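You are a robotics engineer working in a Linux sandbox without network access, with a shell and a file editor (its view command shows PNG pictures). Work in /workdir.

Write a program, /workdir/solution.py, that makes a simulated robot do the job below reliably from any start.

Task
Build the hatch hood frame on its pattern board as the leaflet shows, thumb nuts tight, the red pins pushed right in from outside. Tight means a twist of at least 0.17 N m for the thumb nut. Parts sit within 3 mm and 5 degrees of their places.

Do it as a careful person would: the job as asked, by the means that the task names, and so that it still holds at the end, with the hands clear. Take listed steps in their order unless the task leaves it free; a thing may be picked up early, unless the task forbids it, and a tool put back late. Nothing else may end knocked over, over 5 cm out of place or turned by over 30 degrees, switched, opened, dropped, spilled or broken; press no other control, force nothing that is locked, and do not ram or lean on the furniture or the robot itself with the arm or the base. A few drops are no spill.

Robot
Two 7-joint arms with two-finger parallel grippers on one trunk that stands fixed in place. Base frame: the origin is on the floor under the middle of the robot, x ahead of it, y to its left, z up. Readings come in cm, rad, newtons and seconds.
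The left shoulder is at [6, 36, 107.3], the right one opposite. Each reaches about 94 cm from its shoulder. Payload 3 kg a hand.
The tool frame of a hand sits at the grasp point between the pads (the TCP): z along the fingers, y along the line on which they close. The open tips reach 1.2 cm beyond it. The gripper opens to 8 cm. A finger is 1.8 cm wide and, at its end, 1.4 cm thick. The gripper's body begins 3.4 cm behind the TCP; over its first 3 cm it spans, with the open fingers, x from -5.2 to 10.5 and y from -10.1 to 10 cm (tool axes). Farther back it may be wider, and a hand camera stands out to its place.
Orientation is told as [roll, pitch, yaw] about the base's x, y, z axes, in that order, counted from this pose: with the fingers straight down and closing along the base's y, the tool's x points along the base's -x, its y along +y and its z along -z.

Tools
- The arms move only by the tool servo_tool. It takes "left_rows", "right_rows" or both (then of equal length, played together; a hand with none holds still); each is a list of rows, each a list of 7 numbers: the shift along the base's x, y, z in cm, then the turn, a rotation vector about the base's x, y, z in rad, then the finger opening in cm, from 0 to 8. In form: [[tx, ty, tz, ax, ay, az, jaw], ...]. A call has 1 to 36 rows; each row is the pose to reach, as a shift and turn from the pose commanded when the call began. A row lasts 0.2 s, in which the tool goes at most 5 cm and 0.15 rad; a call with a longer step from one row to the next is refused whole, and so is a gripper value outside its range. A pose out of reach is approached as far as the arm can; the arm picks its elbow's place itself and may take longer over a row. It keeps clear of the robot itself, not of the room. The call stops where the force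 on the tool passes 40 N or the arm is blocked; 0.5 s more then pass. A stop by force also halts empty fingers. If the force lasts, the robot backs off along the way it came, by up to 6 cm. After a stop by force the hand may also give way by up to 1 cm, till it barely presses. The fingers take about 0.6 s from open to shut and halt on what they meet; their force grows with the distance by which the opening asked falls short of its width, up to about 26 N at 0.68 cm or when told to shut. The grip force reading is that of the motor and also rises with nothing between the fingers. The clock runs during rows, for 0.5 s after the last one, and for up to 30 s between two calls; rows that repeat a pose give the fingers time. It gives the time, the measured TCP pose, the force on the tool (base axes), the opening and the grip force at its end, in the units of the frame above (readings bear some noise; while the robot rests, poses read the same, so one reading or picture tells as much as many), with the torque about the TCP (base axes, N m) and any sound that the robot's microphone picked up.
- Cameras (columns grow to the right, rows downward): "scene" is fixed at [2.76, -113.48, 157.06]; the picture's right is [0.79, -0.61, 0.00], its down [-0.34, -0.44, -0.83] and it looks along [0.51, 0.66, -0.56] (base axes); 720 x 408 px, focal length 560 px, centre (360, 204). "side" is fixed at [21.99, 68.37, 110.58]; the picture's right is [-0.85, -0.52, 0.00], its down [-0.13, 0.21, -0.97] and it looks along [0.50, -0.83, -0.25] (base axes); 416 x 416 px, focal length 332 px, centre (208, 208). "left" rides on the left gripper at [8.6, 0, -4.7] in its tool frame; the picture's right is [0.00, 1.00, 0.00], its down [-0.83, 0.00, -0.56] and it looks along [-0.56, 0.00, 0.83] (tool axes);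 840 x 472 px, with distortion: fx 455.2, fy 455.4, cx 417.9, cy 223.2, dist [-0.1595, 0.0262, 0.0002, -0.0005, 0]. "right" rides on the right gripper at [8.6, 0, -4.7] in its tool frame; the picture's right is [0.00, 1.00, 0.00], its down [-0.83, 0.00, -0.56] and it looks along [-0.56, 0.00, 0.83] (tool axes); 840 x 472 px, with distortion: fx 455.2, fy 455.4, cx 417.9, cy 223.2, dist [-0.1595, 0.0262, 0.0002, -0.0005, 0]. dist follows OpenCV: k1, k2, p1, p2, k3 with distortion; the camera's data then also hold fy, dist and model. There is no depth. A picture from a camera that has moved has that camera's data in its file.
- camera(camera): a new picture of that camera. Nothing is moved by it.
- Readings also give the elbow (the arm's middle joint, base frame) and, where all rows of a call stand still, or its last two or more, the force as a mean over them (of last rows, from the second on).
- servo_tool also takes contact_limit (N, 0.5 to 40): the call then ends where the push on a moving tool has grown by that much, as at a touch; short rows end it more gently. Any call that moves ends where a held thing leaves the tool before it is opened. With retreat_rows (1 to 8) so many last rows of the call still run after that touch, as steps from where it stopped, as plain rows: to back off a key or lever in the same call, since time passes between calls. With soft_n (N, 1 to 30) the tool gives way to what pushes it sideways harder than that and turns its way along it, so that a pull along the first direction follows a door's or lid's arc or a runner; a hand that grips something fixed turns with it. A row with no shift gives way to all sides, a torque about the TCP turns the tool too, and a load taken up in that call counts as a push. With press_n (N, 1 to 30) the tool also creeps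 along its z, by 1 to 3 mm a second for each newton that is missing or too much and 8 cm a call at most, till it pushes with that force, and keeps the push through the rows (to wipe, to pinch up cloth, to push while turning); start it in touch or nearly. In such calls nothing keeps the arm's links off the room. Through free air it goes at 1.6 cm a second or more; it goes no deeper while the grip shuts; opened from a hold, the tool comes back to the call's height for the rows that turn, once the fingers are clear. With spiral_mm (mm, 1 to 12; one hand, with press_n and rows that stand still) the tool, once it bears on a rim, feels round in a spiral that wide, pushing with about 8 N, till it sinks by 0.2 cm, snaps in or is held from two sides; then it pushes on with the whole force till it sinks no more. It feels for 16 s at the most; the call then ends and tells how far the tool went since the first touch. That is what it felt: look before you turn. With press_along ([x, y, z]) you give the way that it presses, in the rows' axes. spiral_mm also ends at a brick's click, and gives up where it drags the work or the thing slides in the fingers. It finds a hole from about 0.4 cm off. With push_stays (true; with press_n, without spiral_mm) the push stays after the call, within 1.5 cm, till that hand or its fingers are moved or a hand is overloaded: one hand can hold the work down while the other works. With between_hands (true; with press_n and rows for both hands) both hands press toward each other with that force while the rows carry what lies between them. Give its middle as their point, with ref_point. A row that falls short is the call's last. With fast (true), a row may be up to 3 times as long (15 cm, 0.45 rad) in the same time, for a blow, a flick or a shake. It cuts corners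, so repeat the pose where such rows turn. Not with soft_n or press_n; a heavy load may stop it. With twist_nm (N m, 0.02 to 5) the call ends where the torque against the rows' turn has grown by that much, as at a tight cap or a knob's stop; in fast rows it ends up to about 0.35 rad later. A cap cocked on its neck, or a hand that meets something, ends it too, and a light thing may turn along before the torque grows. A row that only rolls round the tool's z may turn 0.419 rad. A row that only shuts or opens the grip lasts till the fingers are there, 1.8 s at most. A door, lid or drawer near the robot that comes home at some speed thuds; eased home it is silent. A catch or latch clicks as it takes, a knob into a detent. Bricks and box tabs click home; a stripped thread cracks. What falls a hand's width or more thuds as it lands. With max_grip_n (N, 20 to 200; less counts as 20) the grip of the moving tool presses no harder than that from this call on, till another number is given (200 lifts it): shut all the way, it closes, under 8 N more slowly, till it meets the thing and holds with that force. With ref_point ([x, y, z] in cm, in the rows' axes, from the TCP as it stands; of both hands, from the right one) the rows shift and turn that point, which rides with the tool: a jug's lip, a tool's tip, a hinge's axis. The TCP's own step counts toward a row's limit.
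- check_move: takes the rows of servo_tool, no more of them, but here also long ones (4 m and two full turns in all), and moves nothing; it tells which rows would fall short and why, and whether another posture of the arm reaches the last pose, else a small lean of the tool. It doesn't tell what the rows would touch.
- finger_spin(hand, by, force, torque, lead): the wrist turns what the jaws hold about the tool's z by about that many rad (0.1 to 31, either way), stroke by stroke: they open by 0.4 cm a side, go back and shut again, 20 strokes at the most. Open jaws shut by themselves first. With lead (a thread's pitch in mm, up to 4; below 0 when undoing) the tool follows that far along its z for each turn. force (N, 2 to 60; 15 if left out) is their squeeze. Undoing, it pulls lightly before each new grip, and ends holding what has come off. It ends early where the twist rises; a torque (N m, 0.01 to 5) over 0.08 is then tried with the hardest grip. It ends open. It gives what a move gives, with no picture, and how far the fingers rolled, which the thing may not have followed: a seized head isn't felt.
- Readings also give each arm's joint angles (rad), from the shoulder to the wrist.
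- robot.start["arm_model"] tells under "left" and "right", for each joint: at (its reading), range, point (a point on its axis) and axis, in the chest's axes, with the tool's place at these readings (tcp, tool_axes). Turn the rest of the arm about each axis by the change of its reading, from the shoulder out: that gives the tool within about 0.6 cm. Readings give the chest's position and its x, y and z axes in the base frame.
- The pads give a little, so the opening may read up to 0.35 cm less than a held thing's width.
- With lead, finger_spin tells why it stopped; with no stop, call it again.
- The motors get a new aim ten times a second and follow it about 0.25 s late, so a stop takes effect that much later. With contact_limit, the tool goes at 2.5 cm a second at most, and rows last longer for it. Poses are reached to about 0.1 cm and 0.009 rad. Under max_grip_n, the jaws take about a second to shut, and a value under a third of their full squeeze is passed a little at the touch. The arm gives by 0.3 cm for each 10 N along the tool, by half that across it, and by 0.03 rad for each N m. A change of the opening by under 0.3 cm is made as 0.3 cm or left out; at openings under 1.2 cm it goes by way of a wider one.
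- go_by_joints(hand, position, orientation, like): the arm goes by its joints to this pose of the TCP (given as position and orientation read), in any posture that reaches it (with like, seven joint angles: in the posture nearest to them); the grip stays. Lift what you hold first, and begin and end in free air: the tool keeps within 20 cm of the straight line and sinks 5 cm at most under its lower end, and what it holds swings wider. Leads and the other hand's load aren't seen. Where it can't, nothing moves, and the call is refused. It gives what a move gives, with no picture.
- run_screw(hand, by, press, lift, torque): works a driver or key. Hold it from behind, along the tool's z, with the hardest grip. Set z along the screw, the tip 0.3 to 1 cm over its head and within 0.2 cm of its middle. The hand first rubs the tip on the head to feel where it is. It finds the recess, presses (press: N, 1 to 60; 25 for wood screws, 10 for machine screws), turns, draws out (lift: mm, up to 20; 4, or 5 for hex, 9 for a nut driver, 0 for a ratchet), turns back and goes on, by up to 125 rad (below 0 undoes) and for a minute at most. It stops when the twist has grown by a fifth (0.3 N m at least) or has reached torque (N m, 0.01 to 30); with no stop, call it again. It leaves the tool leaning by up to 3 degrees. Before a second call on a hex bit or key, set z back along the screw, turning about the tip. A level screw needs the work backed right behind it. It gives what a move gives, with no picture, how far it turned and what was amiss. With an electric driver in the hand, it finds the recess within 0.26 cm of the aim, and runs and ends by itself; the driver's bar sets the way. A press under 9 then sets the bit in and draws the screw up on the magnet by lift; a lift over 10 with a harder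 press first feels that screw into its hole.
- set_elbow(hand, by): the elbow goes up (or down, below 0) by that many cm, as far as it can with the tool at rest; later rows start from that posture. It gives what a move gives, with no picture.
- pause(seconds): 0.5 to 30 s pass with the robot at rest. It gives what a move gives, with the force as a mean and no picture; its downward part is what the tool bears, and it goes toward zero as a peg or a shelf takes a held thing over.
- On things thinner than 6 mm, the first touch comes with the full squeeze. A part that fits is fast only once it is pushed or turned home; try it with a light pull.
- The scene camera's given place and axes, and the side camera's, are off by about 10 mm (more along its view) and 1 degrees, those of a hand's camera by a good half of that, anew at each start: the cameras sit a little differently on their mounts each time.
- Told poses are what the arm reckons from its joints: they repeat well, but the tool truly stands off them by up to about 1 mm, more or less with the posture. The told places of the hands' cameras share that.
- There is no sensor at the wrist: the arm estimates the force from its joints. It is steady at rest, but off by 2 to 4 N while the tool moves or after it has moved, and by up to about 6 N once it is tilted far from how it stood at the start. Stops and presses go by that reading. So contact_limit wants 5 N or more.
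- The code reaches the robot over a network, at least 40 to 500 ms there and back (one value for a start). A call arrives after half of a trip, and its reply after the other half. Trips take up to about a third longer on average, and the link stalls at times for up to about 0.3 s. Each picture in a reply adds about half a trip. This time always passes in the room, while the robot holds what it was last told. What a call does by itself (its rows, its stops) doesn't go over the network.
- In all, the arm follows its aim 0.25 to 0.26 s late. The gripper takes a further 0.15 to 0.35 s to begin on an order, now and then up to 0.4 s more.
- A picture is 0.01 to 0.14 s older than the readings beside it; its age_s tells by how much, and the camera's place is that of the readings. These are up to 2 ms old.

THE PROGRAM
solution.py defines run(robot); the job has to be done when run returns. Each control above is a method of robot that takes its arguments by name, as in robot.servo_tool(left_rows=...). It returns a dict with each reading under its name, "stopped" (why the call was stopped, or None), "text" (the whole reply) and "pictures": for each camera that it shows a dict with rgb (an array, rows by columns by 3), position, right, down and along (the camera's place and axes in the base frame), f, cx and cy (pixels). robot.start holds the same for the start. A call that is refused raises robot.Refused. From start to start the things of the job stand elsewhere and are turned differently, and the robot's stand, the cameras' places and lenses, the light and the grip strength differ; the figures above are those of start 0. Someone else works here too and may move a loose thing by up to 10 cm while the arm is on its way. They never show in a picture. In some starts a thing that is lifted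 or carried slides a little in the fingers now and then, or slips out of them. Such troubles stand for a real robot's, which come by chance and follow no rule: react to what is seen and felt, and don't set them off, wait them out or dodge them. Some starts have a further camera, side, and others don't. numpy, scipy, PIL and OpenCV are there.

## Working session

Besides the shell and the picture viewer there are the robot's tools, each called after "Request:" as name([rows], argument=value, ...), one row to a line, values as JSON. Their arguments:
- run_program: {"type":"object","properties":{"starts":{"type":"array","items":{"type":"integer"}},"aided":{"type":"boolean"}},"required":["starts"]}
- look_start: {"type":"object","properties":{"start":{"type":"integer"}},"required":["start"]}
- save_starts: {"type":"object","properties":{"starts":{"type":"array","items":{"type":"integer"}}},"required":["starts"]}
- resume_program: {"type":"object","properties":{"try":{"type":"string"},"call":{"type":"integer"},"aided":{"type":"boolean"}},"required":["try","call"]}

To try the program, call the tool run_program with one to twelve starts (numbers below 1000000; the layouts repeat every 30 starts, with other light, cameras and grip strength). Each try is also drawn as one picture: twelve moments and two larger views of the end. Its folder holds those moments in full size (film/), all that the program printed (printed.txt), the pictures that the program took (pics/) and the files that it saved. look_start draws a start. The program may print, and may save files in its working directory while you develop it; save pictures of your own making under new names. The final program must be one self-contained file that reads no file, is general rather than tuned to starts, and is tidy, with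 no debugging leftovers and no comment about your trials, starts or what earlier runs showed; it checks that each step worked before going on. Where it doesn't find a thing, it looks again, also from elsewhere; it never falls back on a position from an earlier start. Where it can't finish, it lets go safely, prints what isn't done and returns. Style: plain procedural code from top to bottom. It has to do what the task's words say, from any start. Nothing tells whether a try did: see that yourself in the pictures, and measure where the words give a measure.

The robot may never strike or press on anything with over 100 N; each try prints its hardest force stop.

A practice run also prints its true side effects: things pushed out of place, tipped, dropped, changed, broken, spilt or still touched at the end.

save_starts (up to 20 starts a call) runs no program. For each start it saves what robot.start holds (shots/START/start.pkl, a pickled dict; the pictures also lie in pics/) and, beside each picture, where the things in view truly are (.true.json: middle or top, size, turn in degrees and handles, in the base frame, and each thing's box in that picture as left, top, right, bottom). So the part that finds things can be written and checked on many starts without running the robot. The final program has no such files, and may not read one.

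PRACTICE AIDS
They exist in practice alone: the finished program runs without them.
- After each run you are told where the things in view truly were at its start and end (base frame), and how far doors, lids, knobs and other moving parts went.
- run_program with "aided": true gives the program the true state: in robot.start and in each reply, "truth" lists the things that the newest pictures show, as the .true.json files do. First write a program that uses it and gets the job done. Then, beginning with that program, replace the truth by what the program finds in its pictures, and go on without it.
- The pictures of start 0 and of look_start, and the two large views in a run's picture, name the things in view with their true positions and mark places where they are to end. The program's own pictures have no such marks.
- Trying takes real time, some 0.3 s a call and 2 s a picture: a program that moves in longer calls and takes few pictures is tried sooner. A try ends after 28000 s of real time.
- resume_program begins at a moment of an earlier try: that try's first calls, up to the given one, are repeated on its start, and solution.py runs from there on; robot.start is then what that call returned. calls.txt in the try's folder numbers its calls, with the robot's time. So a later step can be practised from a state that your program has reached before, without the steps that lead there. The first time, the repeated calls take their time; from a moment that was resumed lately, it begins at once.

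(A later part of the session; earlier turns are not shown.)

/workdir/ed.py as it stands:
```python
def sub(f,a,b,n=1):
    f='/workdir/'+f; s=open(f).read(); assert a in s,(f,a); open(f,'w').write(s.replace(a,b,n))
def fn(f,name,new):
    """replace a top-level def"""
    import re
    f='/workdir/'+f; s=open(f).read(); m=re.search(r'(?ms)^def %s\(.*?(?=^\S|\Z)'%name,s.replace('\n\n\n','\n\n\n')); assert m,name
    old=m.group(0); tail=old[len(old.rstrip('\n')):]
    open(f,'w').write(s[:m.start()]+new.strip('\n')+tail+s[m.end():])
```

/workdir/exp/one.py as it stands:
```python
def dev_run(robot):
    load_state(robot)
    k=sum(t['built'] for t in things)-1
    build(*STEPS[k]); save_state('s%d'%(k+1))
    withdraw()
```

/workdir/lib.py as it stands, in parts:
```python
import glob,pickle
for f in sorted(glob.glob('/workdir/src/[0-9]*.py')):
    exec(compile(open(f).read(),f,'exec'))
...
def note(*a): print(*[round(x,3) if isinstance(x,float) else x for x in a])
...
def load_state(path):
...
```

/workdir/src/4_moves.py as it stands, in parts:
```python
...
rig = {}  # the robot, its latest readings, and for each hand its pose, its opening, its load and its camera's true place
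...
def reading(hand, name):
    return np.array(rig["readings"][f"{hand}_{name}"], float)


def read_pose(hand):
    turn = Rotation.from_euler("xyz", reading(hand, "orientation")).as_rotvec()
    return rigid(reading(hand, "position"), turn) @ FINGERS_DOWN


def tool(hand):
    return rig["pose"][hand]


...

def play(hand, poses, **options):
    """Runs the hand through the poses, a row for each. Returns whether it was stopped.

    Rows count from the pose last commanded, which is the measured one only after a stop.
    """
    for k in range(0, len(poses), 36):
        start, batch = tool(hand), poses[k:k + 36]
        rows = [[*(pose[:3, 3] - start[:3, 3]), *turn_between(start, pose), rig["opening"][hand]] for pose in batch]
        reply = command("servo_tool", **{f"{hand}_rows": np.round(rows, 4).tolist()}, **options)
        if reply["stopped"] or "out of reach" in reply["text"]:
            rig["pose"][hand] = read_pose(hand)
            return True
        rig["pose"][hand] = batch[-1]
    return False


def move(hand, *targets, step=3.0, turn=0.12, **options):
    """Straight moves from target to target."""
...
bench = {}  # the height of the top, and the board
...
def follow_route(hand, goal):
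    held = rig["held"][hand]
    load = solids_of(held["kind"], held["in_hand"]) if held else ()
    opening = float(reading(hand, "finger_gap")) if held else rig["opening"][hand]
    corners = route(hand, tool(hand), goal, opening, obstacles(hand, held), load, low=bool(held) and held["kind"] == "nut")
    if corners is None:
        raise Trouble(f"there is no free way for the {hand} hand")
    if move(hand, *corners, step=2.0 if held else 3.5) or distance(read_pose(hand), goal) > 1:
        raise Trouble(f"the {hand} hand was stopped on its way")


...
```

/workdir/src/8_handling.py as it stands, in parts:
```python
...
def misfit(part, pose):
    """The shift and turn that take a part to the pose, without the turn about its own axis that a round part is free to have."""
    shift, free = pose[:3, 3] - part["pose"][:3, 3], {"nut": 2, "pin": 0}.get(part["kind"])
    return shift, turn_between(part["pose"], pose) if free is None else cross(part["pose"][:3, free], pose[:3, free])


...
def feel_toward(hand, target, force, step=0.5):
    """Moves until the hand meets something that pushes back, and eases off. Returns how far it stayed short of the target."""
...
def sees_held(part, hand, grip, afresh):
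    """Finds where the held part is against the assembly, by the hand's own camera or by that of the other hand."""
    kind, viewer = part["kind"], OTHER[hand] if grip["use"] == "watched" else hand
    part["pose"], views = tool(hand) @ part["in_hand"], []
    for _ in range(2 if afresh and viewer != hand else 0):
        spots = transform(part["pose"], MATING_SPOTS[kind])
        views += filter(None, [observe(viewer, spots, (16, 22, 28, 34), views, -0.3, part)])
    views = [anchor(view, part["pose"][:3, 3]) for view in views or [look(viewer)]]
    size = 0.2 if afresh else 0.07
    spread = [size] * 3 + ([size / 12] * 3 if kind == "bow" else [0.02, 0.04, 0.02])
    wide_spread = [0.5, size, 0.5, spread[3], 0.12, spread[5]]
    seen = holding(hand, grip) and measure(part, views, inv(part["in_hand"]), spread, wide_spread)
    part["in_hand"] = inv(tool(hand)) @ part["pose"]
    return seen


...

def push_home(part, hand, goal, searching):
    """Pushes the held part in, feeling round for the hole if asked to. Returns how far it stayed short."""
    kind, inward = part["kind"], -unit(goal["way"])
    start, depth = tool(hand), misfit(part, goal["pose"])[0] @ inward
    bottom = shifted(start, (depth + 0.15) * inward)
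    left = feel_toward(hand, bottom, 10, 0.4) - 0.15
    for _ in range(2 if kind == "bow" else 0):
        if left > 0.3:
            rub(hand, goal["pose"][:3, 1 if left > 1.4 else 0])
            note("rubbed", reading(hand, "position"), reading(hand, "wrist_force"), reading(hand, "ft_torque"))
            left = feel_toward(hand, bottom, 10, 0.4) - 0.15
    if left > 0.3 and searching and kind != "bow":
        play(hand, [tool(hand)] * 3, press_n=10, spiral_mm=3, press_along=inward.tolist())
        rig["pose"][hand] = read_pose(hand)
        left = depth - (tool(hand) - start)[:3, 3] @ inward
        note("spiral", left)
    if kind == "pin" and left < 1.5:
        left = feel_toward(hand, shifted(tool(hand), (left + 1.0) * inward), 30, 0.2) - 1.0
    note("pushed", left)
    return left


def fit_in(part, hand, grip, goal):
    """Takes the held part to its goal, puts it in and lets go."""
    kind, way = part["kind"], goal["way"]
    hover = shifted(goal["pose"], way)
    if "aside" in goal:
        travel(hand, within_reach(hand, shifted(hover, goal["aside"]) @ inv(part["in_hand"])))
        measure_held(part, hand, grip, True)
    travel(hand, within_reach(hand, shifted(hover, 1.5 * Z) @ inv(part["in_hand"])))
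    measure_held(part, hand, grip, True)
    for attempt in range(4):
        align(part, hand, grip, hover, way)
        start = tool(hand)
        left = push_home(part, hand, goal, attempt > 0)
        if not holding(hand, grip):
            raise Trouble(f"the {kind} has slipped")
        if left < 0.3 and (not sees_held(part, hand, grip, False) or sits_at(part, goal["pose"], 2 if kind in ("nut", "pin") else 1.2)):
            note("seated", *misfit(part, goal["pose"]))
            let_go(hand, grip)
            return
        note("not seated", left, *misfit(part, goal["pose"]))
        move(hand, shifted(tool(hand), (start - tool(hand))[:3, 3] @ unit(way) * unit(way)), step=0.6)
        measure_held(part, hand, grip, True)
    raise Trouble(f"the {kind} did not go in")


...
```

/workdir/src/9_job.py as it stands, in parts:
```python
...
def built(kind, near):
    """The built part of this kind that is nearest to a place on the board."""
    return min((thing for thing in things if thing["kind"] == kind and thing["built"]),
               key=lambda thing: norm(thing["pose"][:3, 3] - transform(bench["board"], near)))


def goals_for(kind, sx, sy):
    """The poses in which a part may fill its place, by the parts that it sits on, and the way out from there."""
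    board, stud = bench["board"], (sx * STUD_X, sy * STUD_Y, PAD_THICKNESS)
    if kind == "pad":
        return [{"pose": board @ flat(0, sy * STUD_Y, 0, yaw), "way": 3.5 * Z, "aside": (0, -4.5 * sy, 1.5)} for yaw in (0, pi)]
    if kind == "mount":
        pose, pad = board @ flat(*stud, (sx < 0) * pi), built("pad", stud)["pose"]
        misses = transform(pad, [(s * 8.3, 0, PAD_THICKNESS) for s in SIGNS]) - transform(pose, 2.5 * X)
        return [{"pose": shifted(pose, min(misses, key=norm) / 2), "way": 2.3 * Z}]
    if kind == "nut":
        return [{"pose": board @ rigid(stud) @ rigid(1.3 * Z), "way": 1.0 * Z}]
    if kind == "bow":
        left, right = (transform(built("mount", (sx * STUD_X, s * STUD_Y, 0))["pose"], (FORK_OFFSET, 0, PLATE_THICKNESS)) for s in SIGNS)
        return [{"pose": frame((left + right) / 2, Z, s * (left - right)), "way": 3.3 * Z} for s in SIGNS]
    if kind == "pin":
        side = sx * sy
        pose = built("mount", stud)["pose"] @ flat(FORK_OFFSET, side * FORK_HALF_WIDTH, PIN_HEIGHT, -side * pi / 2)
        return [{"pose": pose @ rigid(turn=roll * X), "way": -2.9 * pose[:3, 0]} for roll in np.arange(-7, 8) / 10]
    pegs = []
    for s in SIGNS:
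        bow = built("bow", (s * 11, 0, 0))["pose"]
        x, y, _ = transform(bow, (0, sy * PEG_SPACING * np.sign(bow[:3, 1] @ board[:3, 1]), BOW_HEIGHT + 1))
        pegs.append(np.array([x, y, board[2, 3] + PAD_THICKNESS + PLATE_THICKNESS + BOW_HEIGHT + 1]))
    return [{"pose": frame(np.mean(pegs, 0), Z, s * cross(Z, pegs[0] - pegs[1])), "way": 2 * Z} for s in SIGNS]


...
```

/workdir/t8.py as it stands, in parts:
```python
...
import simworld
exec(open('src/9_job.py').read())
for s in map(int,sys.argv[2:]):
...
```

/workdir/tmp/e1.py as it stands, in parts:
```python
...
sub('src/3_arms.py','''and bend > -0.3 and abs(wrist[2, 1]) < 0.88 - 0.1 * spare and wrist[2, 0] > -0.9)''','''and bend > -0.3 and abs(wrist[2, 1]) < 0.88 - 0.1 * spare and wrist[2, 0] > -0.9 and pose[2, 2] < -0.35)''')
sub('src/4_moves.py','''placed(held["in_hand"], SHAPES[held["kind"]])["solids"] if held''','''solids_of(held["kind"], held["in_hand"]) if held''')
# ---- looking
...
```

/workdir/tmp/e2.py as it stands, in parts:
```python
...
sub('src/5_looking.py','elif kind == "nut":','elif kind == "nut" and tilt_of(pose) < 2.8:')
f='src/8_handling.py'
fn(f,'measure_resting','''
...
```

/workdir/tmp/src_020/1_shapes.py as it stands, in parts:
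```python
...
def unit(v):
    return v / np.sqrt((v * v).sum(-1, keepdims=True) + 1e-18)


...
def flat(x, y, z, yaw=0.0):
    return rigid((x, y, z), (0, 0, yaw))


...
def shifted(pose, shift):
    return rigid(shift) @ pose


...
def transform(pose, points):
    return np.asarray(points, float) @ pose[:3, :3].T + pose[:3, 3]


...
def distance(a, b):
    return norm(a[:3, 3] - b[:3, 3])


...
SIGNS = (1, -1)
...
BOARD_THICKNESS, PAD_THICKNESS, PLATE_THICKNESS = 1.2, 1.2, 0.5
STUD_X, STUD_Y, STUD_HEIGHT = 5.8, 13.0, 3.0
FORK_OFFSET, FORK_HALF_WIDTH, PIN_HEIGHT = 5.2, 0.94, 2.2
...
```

```bash
cd /workdir && cat > /tmp/e3.py <<'E'
import sys,re; sys.path.insert(0,'/workdir')
from ed import sub, fn
fn('src/8_handling.py','rub','''
def work_in(hand, bow, bottom, left, side):
    """Lifts a bow off what has stopped it and tries again a little to either side. Returns how far it stays short of the bottom.

    If one foot is in its fork already, it is leaned on the wall of that fork, where the other foot fits if it fits at all.
    """
    for sign in (side, -side, side):
        if left > 0.3:
            offset = sign * (0.28 if 1.4 < left < 2.65 else 0.13) * bow[:3, 1 if left > 1.4 else 0]
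            move(hand, shifted(tool(hand), 0.35 * Z), shifted(bottom, (left + 0.35) * Z + offset), step=0.2)
            left = feel_toward(hand, shifted(bottom, offset), 7, 0.3)
            note("worked", offset, left, reading(hand, "position"))
    return left
''')
fn('src/8_handling.py','push_home','''
def push_home(part, hand, goal, attempt):
    """Pushes the held part in, and feels round for the hole in later attempts. Returns how far it stayed short."""
    kind, inward = part["kind"], -unit(goal["way"])
    start, depth = tool(hand), misfit(part, goal["pose"])[0] @ inward
    bottom = shifted(start, (depth + 0.15) * inward)
    left = feel_toward(hand, bottom, 10, 0.4) - 0.15
    if kind == "bow" and left > 0.3:
        left = work_in(hand, goal["pose"], bottom, left + 0.15, (-1) ** attempt) - 0.15
    elif left > 0.3 and attempt:
        play(hand, [tool(hand)] * 3, press_n=10, spiral_mm=3, press_along=inward.tolist())
        rig["pose"][hand] = read_pose(hand)
        left = depth - (tool(hand) - start)[:3, 3] @ inward
        note("spiral", left)
    if kind == "pin" and left < 1.5:
        left = feel_toward(hand, shifted(tool(hand), (left + 1.0) * inward), 30, 0.2) - 1.0
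    note("pushed", left)
    return left
''')
sub('src/8_handling.py','''        if left > 0.3:
            offset = sign * (0.28 if 1.4 < left < 2.65 else 0.13) * bow[:3, 1 if left > 1.4 else 0]''','''        if left > 0.45:
            offset = sign * (0.28 if 1.55 < left < 2.8 else 0.13) * bow[:3, 1 if left > 1.55 else 0]''')
sub('src/8_handling.py','push_home(part, hand, goal, attempt > 0)','push_home(part, hand, goal, attempt)')
sub('src/4_moves.py','''def play(hand, poses, **options):''','''def catch_up(hand):
    """Takes the measured pose for the commanded one if they have drifted apart, as they do when the hand gives way at a stop."""
    if distance(read_pose(hand), tool(hand)) > 0.25:
        rig["pose"][hand] = read_pose(hand)


def play(hand, poses, **options):''')
sub('src/4_moves.py','''    held = rig["held"][hand]
    load =''','''    catch_up(hand)
    held = rig["held"][hand]
    load =''')
sub('src/8_handling.py','''    part["pose"], views = tool(hand) @ part["in_hand"], []
''','''    catch_up(hand)
    part["pose"], views = tool(hand) @ part["in_hand"], []
''')
sub('src/9_job.py','''        pose, pad = board @ flat(*stud, (sx < 0) * pi), built("pad", stud)["pose"]
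        misses = transform(pad, [(s * 8.3, 0, PAD_THICKNESS) for s in SIGNS]) - transform(pose, 2.5 * X)
        return [{"pose": shifted(pose, min(misses, key=norm) / 2), "way": 2.3 * Z}]
''','''        return [{"pose": mount_pose(board @ flat(*stud, (sx < 0) * pi), built("pad", stud)["pose"]), "way": 2.3 * Z}]
''')
sub('src/9_job.py','''def goals_for(''','''def mount_pose(on_stud, pad):
    """A mount's pose that shares the misfit between the stud and the pad's peg, and has its fork a bow's width from the one opposite."""
    peg = min(transform(inv(on_stud) @ pad, [(s * 8.3, 0, PAD_THICKNESS) for s in SIGNS]) - 2.5 * X, key=norm)
    forks = [transform(inv(on_stud) @ thing["pose"], FORK_OFFSET * X) for thing in things if thing["kind"] == "mount" and thing["built"]]
    fork = np.clip(sum(y - 2 * STUD_Y * np.sign(y) for x, y, _ in forks if x > 0) / 2, -0.06, 0.06)
    share = 2.5 / FORK_OFFSET
    stud = (peg[1] - share * fork) / (2 - share)
    return on_stud @ flat(peg[0] / 2, stud, 0, (fork - stud) / FORK_OFFSET)


def goals_for(''')
E
python /tmp/e3.py; export OMP_NUM_THREADS=1 OPENBLAS_NUM_THREADS=1; python - <<'E'
from lib import *
for st,step in (('s2',(1,1)),('s3',(1,-1)),('s4',(-1,1)),('s5',(-1,-1))):
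    load_state('020_start17/'+st); B=inv(bench['board']); g=goals_for('mount',*step)[0]['pose']
    print(step,transform(B@g,[(0,0,0),(2.5,0,0),(5.2,0,0)])[:,:2].ravel(),[transform(B@t['pose'],(5.2,0,0))[:2] for t in things if t['kind']=='mount' and t['built']])
E
python build.py exp/one.py runs/020_start20/s11.pkl
```

```text
(1, 1) [ 5.804 13.078  8.304 13.04  11.003 13.   ] []
(1, -1) [  5.769 -13.02    8.268 -12.981  10.968 -12.94 ] [array([11.015, 13.136])]
(-1, 1) [ -5.796  13.074  -8.296  13.039 -10.996  13.   ] [array([11.015, 13.136]), array([ 11.021, -13.032])]
(-1, -1) [ -5.831 -12.99   -8.331 -12.976 -11.031 -12.961] [array([11.015, 13.136]), array([ 11.021, -13.032]), array([-11.076,  13.079])]
resume at call (757,)
2121 lines
```

Request:
resume_program(try="020_start20", call=757, aided=true)

```text
start 20: the program ran to its end; ended at 3078 s after 640 calls; force stops 0; side effects: none; picture: runs/022_start20/film.png
truly, at the start (base frame, cm): teak pad middle [73.6, 11.3, 75.0], turned -94.0 degrees; teak pad middle [74.0, 18.0, 75.0], turned -90.0 degrees; deck mount middle [68.8, -49.1, 75.6], turned -98.0 degrees; quick pin middle [57.8, -14.7, 74.7], turned 170.0 degrees; deck mount middle [71.6, -55.3, 75.6], turned -71.0 degrees; quick pin middle [57.1, -23.6, 74.7], turned -172.0 degrees; deck mount middle [85.9, -49.0, 75.6], turned -58.0 degrees; quick pin middle [56.9, -30.8, 74.7], turned 155.0 degrees; deck mount middle [57.8, -48.5, 75.6], turned -39.0 degrees; quick pin middle [57.0, -39.6, 74.7], turned -179.0 degrees; hood bow middle [74.0, 32.1, 83.6], turned 0.0 degrees; hood bow middle [74.0, 24.9, 83.6], turned 0.0 degrees; roof batten middle [73.9, -33.4, 74.5], turned -92.0 degrees; roof batten middle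 [79.7, -38.1, 74.5], turned -89.0 degrees; roof batten middle [76.0, -42.8, 74.5], turned -90.0 degrees; thumb nut middle [56.9, 15.5, 75.0], turned -42.0 degrees
truly, at the end (base frame, cm): teak pad middle [75.8, -24.0, 76.2], turned -90.0 degrees; teak pad middle [75.7, 2.0, 76.2], turned -90.0 degrees; deck mount middle [67.2, 1.9, 78.0], turned 90.0 degrees; quick pin middle [57.8, -14.7, 74.7], turned 170.0 degrees; deck mount middle [84.3, -24.0, 78.0], turned -90.0 degrees; quick pin middle [57.1, -23.6, 74.7], turned -172.0 degrees; deck mount middle [67.2, -23.9, 78.0], turned 90.0 degrees; quick pin middle [56.9, -30.8, 74.7], turned 155.0 degrees; deck mount middle [84.3, 2.0, 78.0], turned -90.0 degrees; quick pin middle [57.0, -39.6, 74.7], turned -179.0 degrees; hood bow middle [86.8, -11.0, 85.7], turned -90.0 degrees; hood bow middle [70.8, 21.7, 76.6], turned -20.0 degrees; roof batten middle [73.9, -33.4, 74.5], turned -92.0 degrees; roof batten middle [79.7, -38.1, 74.5], turned -89.0 degrees; roof batten middle [76.0, -42.8, 74.5], turned -90.0 degrees; thumb nut middle [70.0, 2.0, 77.9], turned -65.0 degrees
Trying again, as the bow did not go in.
Trying again, as the bow did not go in.
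Trying again, as the bow did not go in.
Trying again, as the bow did not come up.
Trying again, as the bow did not go in.
Trying again, as the bow did not go in.
Trying again, as the left hand was stopped on its way.
CRASH ZeroDivisionError('float division by zero')
```

```bash
cd /workdir; grep -vE "cand|anchor|!!|measure" runs/022_start20/notes.txt | cut -c1-210 | head -120
```

```text
 759   1766 p2 =====plan bow -1 0 left watched [ 0.     0.    15.     3.142  0.     1.571] from [73.956 24.771 74.703  0.     0.     1.57 ] to [ 64.874 -11.151  76.803   0.      0.      0.005] False
 763   1775 p3 feel False 0.037 [-0.4 -0.7  0. ]
 764   1777 p3 shut 2.16 36.2 [-0.3 -0.5  0. ]
 772   1797 p5 align [-0.11   0.236 -1.521] [ 0.001 -0.    -0.007]
 774   1799 p6 align [ 0.008  0.05  -0.028] [-0.001 -0.001  0.002]
 776   1801 p7 align [-0.011  0.079  0.002] [ 0.004 -0.001  0.002]
 778   1802 p8 align [ 0.     0.039 -0.016] [ 0.002 -0.002  0.002]
 779   1804 p8 feel True 2.879 [-0.1 -1.1 -2.1]
 780   1806 p8 feel True 2.879 [-0.3 -0.5 -2.3]
 782   1809 p8 feel True 2.969 [-1.1 -0.2 -2.5]
 783   1810 p8 feel True 2.949 [-0.7 -0.3 -2.2]
 783   1810 p8 worked [-0.001  0.13   0.   ] 2.949 [ 64.73 -10.85  94.54]
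 785   1813 p8 feel True 2.709 [-1.4 -1.5 -1.1]
 786   1814 p8 feel True 2.719 [-1.8 -3.8 -0.6]
 786   1814 p8 worked [ 0.001 -0.13  -0.   ] 2.719 [ 64.77 -11.12  94.31]
 788   1818 p8 feel True 3.059 [-0.9 -0.2 -2.3]
 788   1818 p8 worked [-0.001  0.28   0.   ] 3.059 [ 64.72 -10.62  94.65]
 788   1818 p8 pushed 2.909
 788   1818 p8 not seated 2.909 [ 0.     0.039 -3.316] [ 0.002 -0.002  0.002]
 794   1833 p10 align [ 0.058 -0.312  0.031] [-0.002 -0.003 -0.003]
 796   1834 p11 align [0.027 0.138 0.003] [ 0.008 -0.004  0.004]
 798   1836 p12 align [-0.014 -0.055 -0.048] [-0.004  0.003 -0.002]
 800   1838 p13 align [-0.059 -0.012  0.003] [-0.002  0.004 -0.002]
 802   1839 p14 align [0.013 0.107 0.016] [ 0.006 -0.003  0.003]
 804   1841 p15 align [ 0.03  -0.118 -0.013] [-0.002 -0.004 -0.004]
 807   1845 p16 feel True 2.766 [-0.9 -3.1 -1.9]
 808   1846 p16 feel True 2.746 [-1.2 -3.8 -1.1]
 810   1849 p16 feel True 2.586 [-1.  -1.1 -2.2]
 811   1850 p16 feel True 2.556 [-0.4 -1.5 -1.8]
 811   1850 p16 worked [ 0.001 -0.28  -0.   ] 2.556 [ 64.75 -11.25  94.2 ]
 813   1854 p16 feel True 3.026 [-1.4 -2.2 -1.8]
 813   1854 p16 worked [-0.001  0.28   0.   ] 3.026 [ 64.76 -10.7   94.67]
 815   1857 p16 feel True 2.866 [-0.6  0.5 -1. ]
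 816   1858 p16 feel True 2.936 [-0.7  3.2 -2.2]
 816   1858 p16 worked [ 0.001 -0.13  -0.   ] 2.936 [ 64.8  -11.    94.58]
 816   1858 p16 pushed 2.786
 816   1858 p16 not seated 2.786 [-0.053  0.043 -3.256] [0.003 0.004 0.004]
 822   1873 p18 align [0.195 0.131 0.141] [ 0.    -0.008  0.004]
 824   1875 p19 align [-0.043  0.071  0.046] [ 0.007  0.    -0.003]
 826   1877 p20 align [-0.051 -0.015 -0.075] [-0.002  0.003  0.007]
 828   1878 p21 align [ 0.14  -0.037  0.009] [-0.002 -0.005 -0.002]
 830   1880 p22 align [-0.067 -0.06  -0.047] [-0.004  0.001 -0.002]
 832   1882 p23 align [0.043 0.129 0.057] [ 0.007 -0.    -0.003]
 835   1885 p24 feel True 2.647 [-0.8 -3.2 -2.1]
 836   1887 p24 feel True 2.597 [-0.6 -4.4 -2. ]
 838   1890 p24 feel True 2.987 [-1.5 -2.2 -1.5]
 838   1890 p24 worked [-0.001  0.28   0.   ] 2.987 [ 64.8  -10.69  94.67]
 840   1893 p24 feel True 2.867 [-1.6  1.8 -0.1]
 841   1894 p24 feel True 2.897 [-0.3  0.9 -1.4]
 841   1894 p24 worked [ 0.001 -0.13  -0.   ] 2.897 [ 64.82 -10.96  94.58]
 843   1898 p24 feel True 2.957 [-2.5 -1.9 -2.5]
 844   1899 p24 feel True 2.897 [-1.5 -2.4 -3.2]
 844   1899 p24 worked [-0.001  0.13   0.   ] 2.897 [ 64.81 -10.92  94.58]
 844   1899 p24 pushed 2.747
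 844   1899 p24 not seated 2.747 [-0.01  -0.118 -3.351] [-0.006  0.001  0.006]
 850   1914 p26 align [ 0.119 -0.229 -0.099] [-0.008 -0.009 -0.   ]
 852   1916 p27 align [-0.018  0.043  0.023] [0.002 0.002 0.   ]
 853   1918 p27 feel True 2.724 [ 0.4  1.7 -2.2]
 854   1919 p27 feel True 2.694 [ 0.5  3.1 -0.7]
 856   1922 p27 feel True 3.024 [-0.2  0.  -2.2]
 856   1922 p27 worked [ 0.001 -0.28  -0.   ] 3.024 [ 64.8  -11.14  94.68]
 858   1926 p27 feel True 2.694 [-1.2  0.5 -0.7]
 859   1927 p27 feel True 2.684 [-1.6  0.6 -1.9]
 859   1927 p27 worked [-0.001  0.13   0.   ] 2.684 [ 64.84 -10.7   94.34]
 861   1930 p27 feel True 3.014 [-0.9  0.2 -2.8]
 861   1930 p27 worked [ 0.001 -0.28  -0.   ] 3.014 [ 64.73 -11.11  94.67]
 861   1930 p27 pushed 2.864
 861   1930 p27 not seated 2.864 [-0.018  0.043 -3.277] [0.002 0.002 0.   ]
 867   1945 p29 TROUBLE the bow did not go in
 867   1945 p29 truth [86.8, -11.0, 85.7]/-90.0 [64.7, -11.2, 88.9]/-90.0
 867   1945 p29 STATE t1945
 870   1958 p29 feel True 1.786 [-0.7 -0.1 -3.7]
 871   1960 p29 feel False 0.296 [ 0.6 -0.5  1.1]
 883   1999 p33 found bow 0.45 [73.774 24.702 74.631  0.006  0.005  1.573]
 883   1999 p33 =====plan bow -1 0 left watched [ 0.     0.    15.    -3.142  0.    -1.571] from [73.837 24.762 74.703  0.     0.     1.573] to [ 64.874 -11.151  76.803   0.      0.     -3.137] False
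 887   2029 p34 feel False 0.027 [ 0.  -0.7  2.1]
 888   2031 p34 shut 2.16 35.7 [ 0.  -0.7  2.4]
 896   2050 p36 align [-0.178  0.175 -1.305] [-0.012  0.006 -0.003]
 898   2052 p37 align [-0.078 -0.003  0.006] [-0.001  0.002 -0.001]
 900   2054 p38 align [-0.006  0.048 -0.026] [ 0.002  0.    -0.002]
 902   2056 p39 align [-0.005  0.051 -0.021] [0.002 0.001 0.007]
 904   2057 p40 align [-0.006 -0.007  0.017] [-0.001  0.    -0.002]
 905   2059 p40 feel True 2.837 [-1.  -2.7 -1.4]
 906   2061 p40 feel True 2.807 [-0.1 -3.5 -1.9]
 908   2064 p40 feel True 2.707 [-1.3 -1.3 -0.9]
 909   2065 p40 feel True 2.707 [-1.5 -1.6 -1.7]
 909   2065 p40 worked [ 0.001 -0.13   0.   ] 2.707 [ 64.77 -10.99  94.53]
 911   2068 p40 feel True 3.037 [ 0.2  0.1 -2.2]
 911   2068 p40 worked [-0.001  0.28  -0.   ] 3.037 [ 64.78 -10.5   94.86]
 913   2072 p40 feel True 2.877 [-1.3  1.3 -0.5]
 914   2073 p40 feel True 2.917 [-1.1  2.  -0.3]
 914   2073 p40 worked [ 0.001 -0.13   0.   ] 2.917 [ 64.79 -10.85  94.74]
 914   2073 p40 pushed 2.767
 914   2073 p40 not seated 2.767 [-0.006 -0.007 -3.283] [-0.001  0.    -0.002]
 921   2088 p42 align [0.101 0.089 0.121] [ 0.001 -0.007 -0.001]
 923   2090 p43 align [ 0.089 -0.027  0.003] [-0.004 -0.006  0.   ]
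 925   2092 p44 align [-0.053 -0.01  -0.056] [-0.002  0.002  0.   ]
 926   2094 p44 feel True 2.718 [-0.5 -1.2 -1.7]
 927   2095 p44 feel True 2.678 [-0.7 -2.3  0. ]
 929   2098 p44 feel True 2.978 [-0.1 -1.5 -2.6]
 929   2098 p44 worked [-0.001  0.28  -0.   ] 2.978 [ 64.79 -10.56  94.85]
 931   2102 p44 feel True 2.828 [-0.2  1.9 -1.3]
 932   2103 p44 feel True 2.838 [-0.1  2.6  0.2]
 932   2103 p44 worked [ 0.001 -0.13   0.   ] 2.838 [ 64.83 -10.86  94.71]
 934   2106 p44 feel True 2.898 [-0.1 -0.7 -2.8]
 935   2107 p44 feel True 2.878 [-0.6 -0.7 -2.1]
 935   2107 p44 worked [-0.001  0.13  -0.   ] 2.878 [ 64.76 -10.75  94.75]
 935   2107 p44 pushed 2.728
 935   2107 p44 not seated 2.728 [-0.053 -0.01  -3.356] [-0.002  0.002  0.   ]
 942   2123 p46 align [ 0.069 -0.162 -0.068] [-0.003 -0.005 -0.   ]
 944   2125 p47 align [ 0.041 -0.019 -0.045] [ 0.001 -0.003  0.001]
 945   2127 p47 feel True 2.826 [-2.2 -1.7 -1. ]
 946   2128 p47 feel True 2.776 [ 0.  -2.3 -3.3]
 948   2131 p47 feel True 2.986 [-0.6  0.6 -2.5]
 949   2132 p47 feel True 3.006 [-0.4  1.7 -0.5]
 949   2132 p47 worked [ 0.001 -0.28   0.   ] 3.006 [ 64.84 -10.96  94.82]
 951   2136 p47 feel True 2.946 [-0.6 -0.6 -1.2]
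 952   2137 p47 feel True 2.926 [ 0.1  0.1 -1.6]
 952   2137 p47 worked [-0.001  0.13  -0.   ] 2.926 [ 64.76 -10.73  94.74]
 954   2140 p47 feel True 2.746 [-0.6 -0.5 -2. ]
```

```bash
cd /workdir; ls; wc -l src/*; grep -n -A25 "CRASH" runs/022_start20/notes.txt | head -60
```

```text
ba0.py
build.py
calls.py
devkit.py
devlib.py
ed.py
exp
fit0.py
lib.py
mont.py
pics
runs
shots
show.py
simworld.py
solution.py
src
start0
t1.py
t10.py
t11.py
t12.py
t13.py
t14.py
t15.py
t16.py
t17.py
t18.py
t19.py
t2.py
t20.py
t21.py
t22.py
t23.py
t24.py
t25.py
t26.py
t27.py
t28.py
t29.py
t3.py
t30.py
t31.py
t32.py
t33.py
t34.py
t35.py
t36.py
t37.py
t38.py
t39.py
t4.py
t5.py
t6.py
t7.py
t8.py
t9.py
tmp
truth.py
tune.py
vis0.py
   292 src/1_shapes.py
   285 src/2_vision.py
   105 src/3_arms.py
   191 src/4_moves.py
   240 src/5_looking.py
   227 src/6_planning.py
   204 src/7_survey.py
   313 src/8_handling.py
   191 src/9_job.py
  2048 total
1192:1397   3078 p143 CRASH Traceback (most recent call last):
1193-  File "solution.py", line 2111, in run
1194-    try: dev_run(rec)
1195-         ~~~~~~~^^^^^
1196-  File "solution.py", line 2119, in dev_run
1197-    build(*STEPS[k]); save_state('s%d'%(k+1))
1198-    ~~~~~^^^^^^^^^^^
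1199-  File "solution.py", line 1993, in build
1200-    recover(part, goal, mishaps == 1)
1201-    ~~~~~~~^^^^^^^^^^^^^^^^^^^^^^^^^^
1202-  File "solution.py", line 1976, in recover
1203-    viewer = find_again(part)
1204-  File "solution.py", line 1531, in find_again
1205-    quality, pose = likeliest_pose(part, views, bench_area(spot, size + radius))
1206-                    ~~~~~~~~~~~~~~^^^^^^^^^^^^^^^^^^^^^^^^^^^^^^^^^^^^^^^^^^^^^^
1207-  File "solution.py", line 1110, in likeliest_pose
1208-    found = fallen_candidates(part, views, area, [np.eye(4)], 7)
1209-  File "solution.py", line 1103, in fallen_candidates
1210-    found.append(refined(part, best, pose))
1211-                 ~~~~~~~^^^^^^^^^^^^^^^^^^
1212-  File "solution.py", line 1086, in refined
1213-    quality *= colour_share(kind, views, pose, []) * min(1, seen / (0.35 * usual)) * can_rest(part, pose)
1214-                                                            ~~~~~^~~~~~~~~~~~~~~~
1215-ZeroDivisionError: float division by zero
1216-
1217-1397   3078 p143 STATE crash
```

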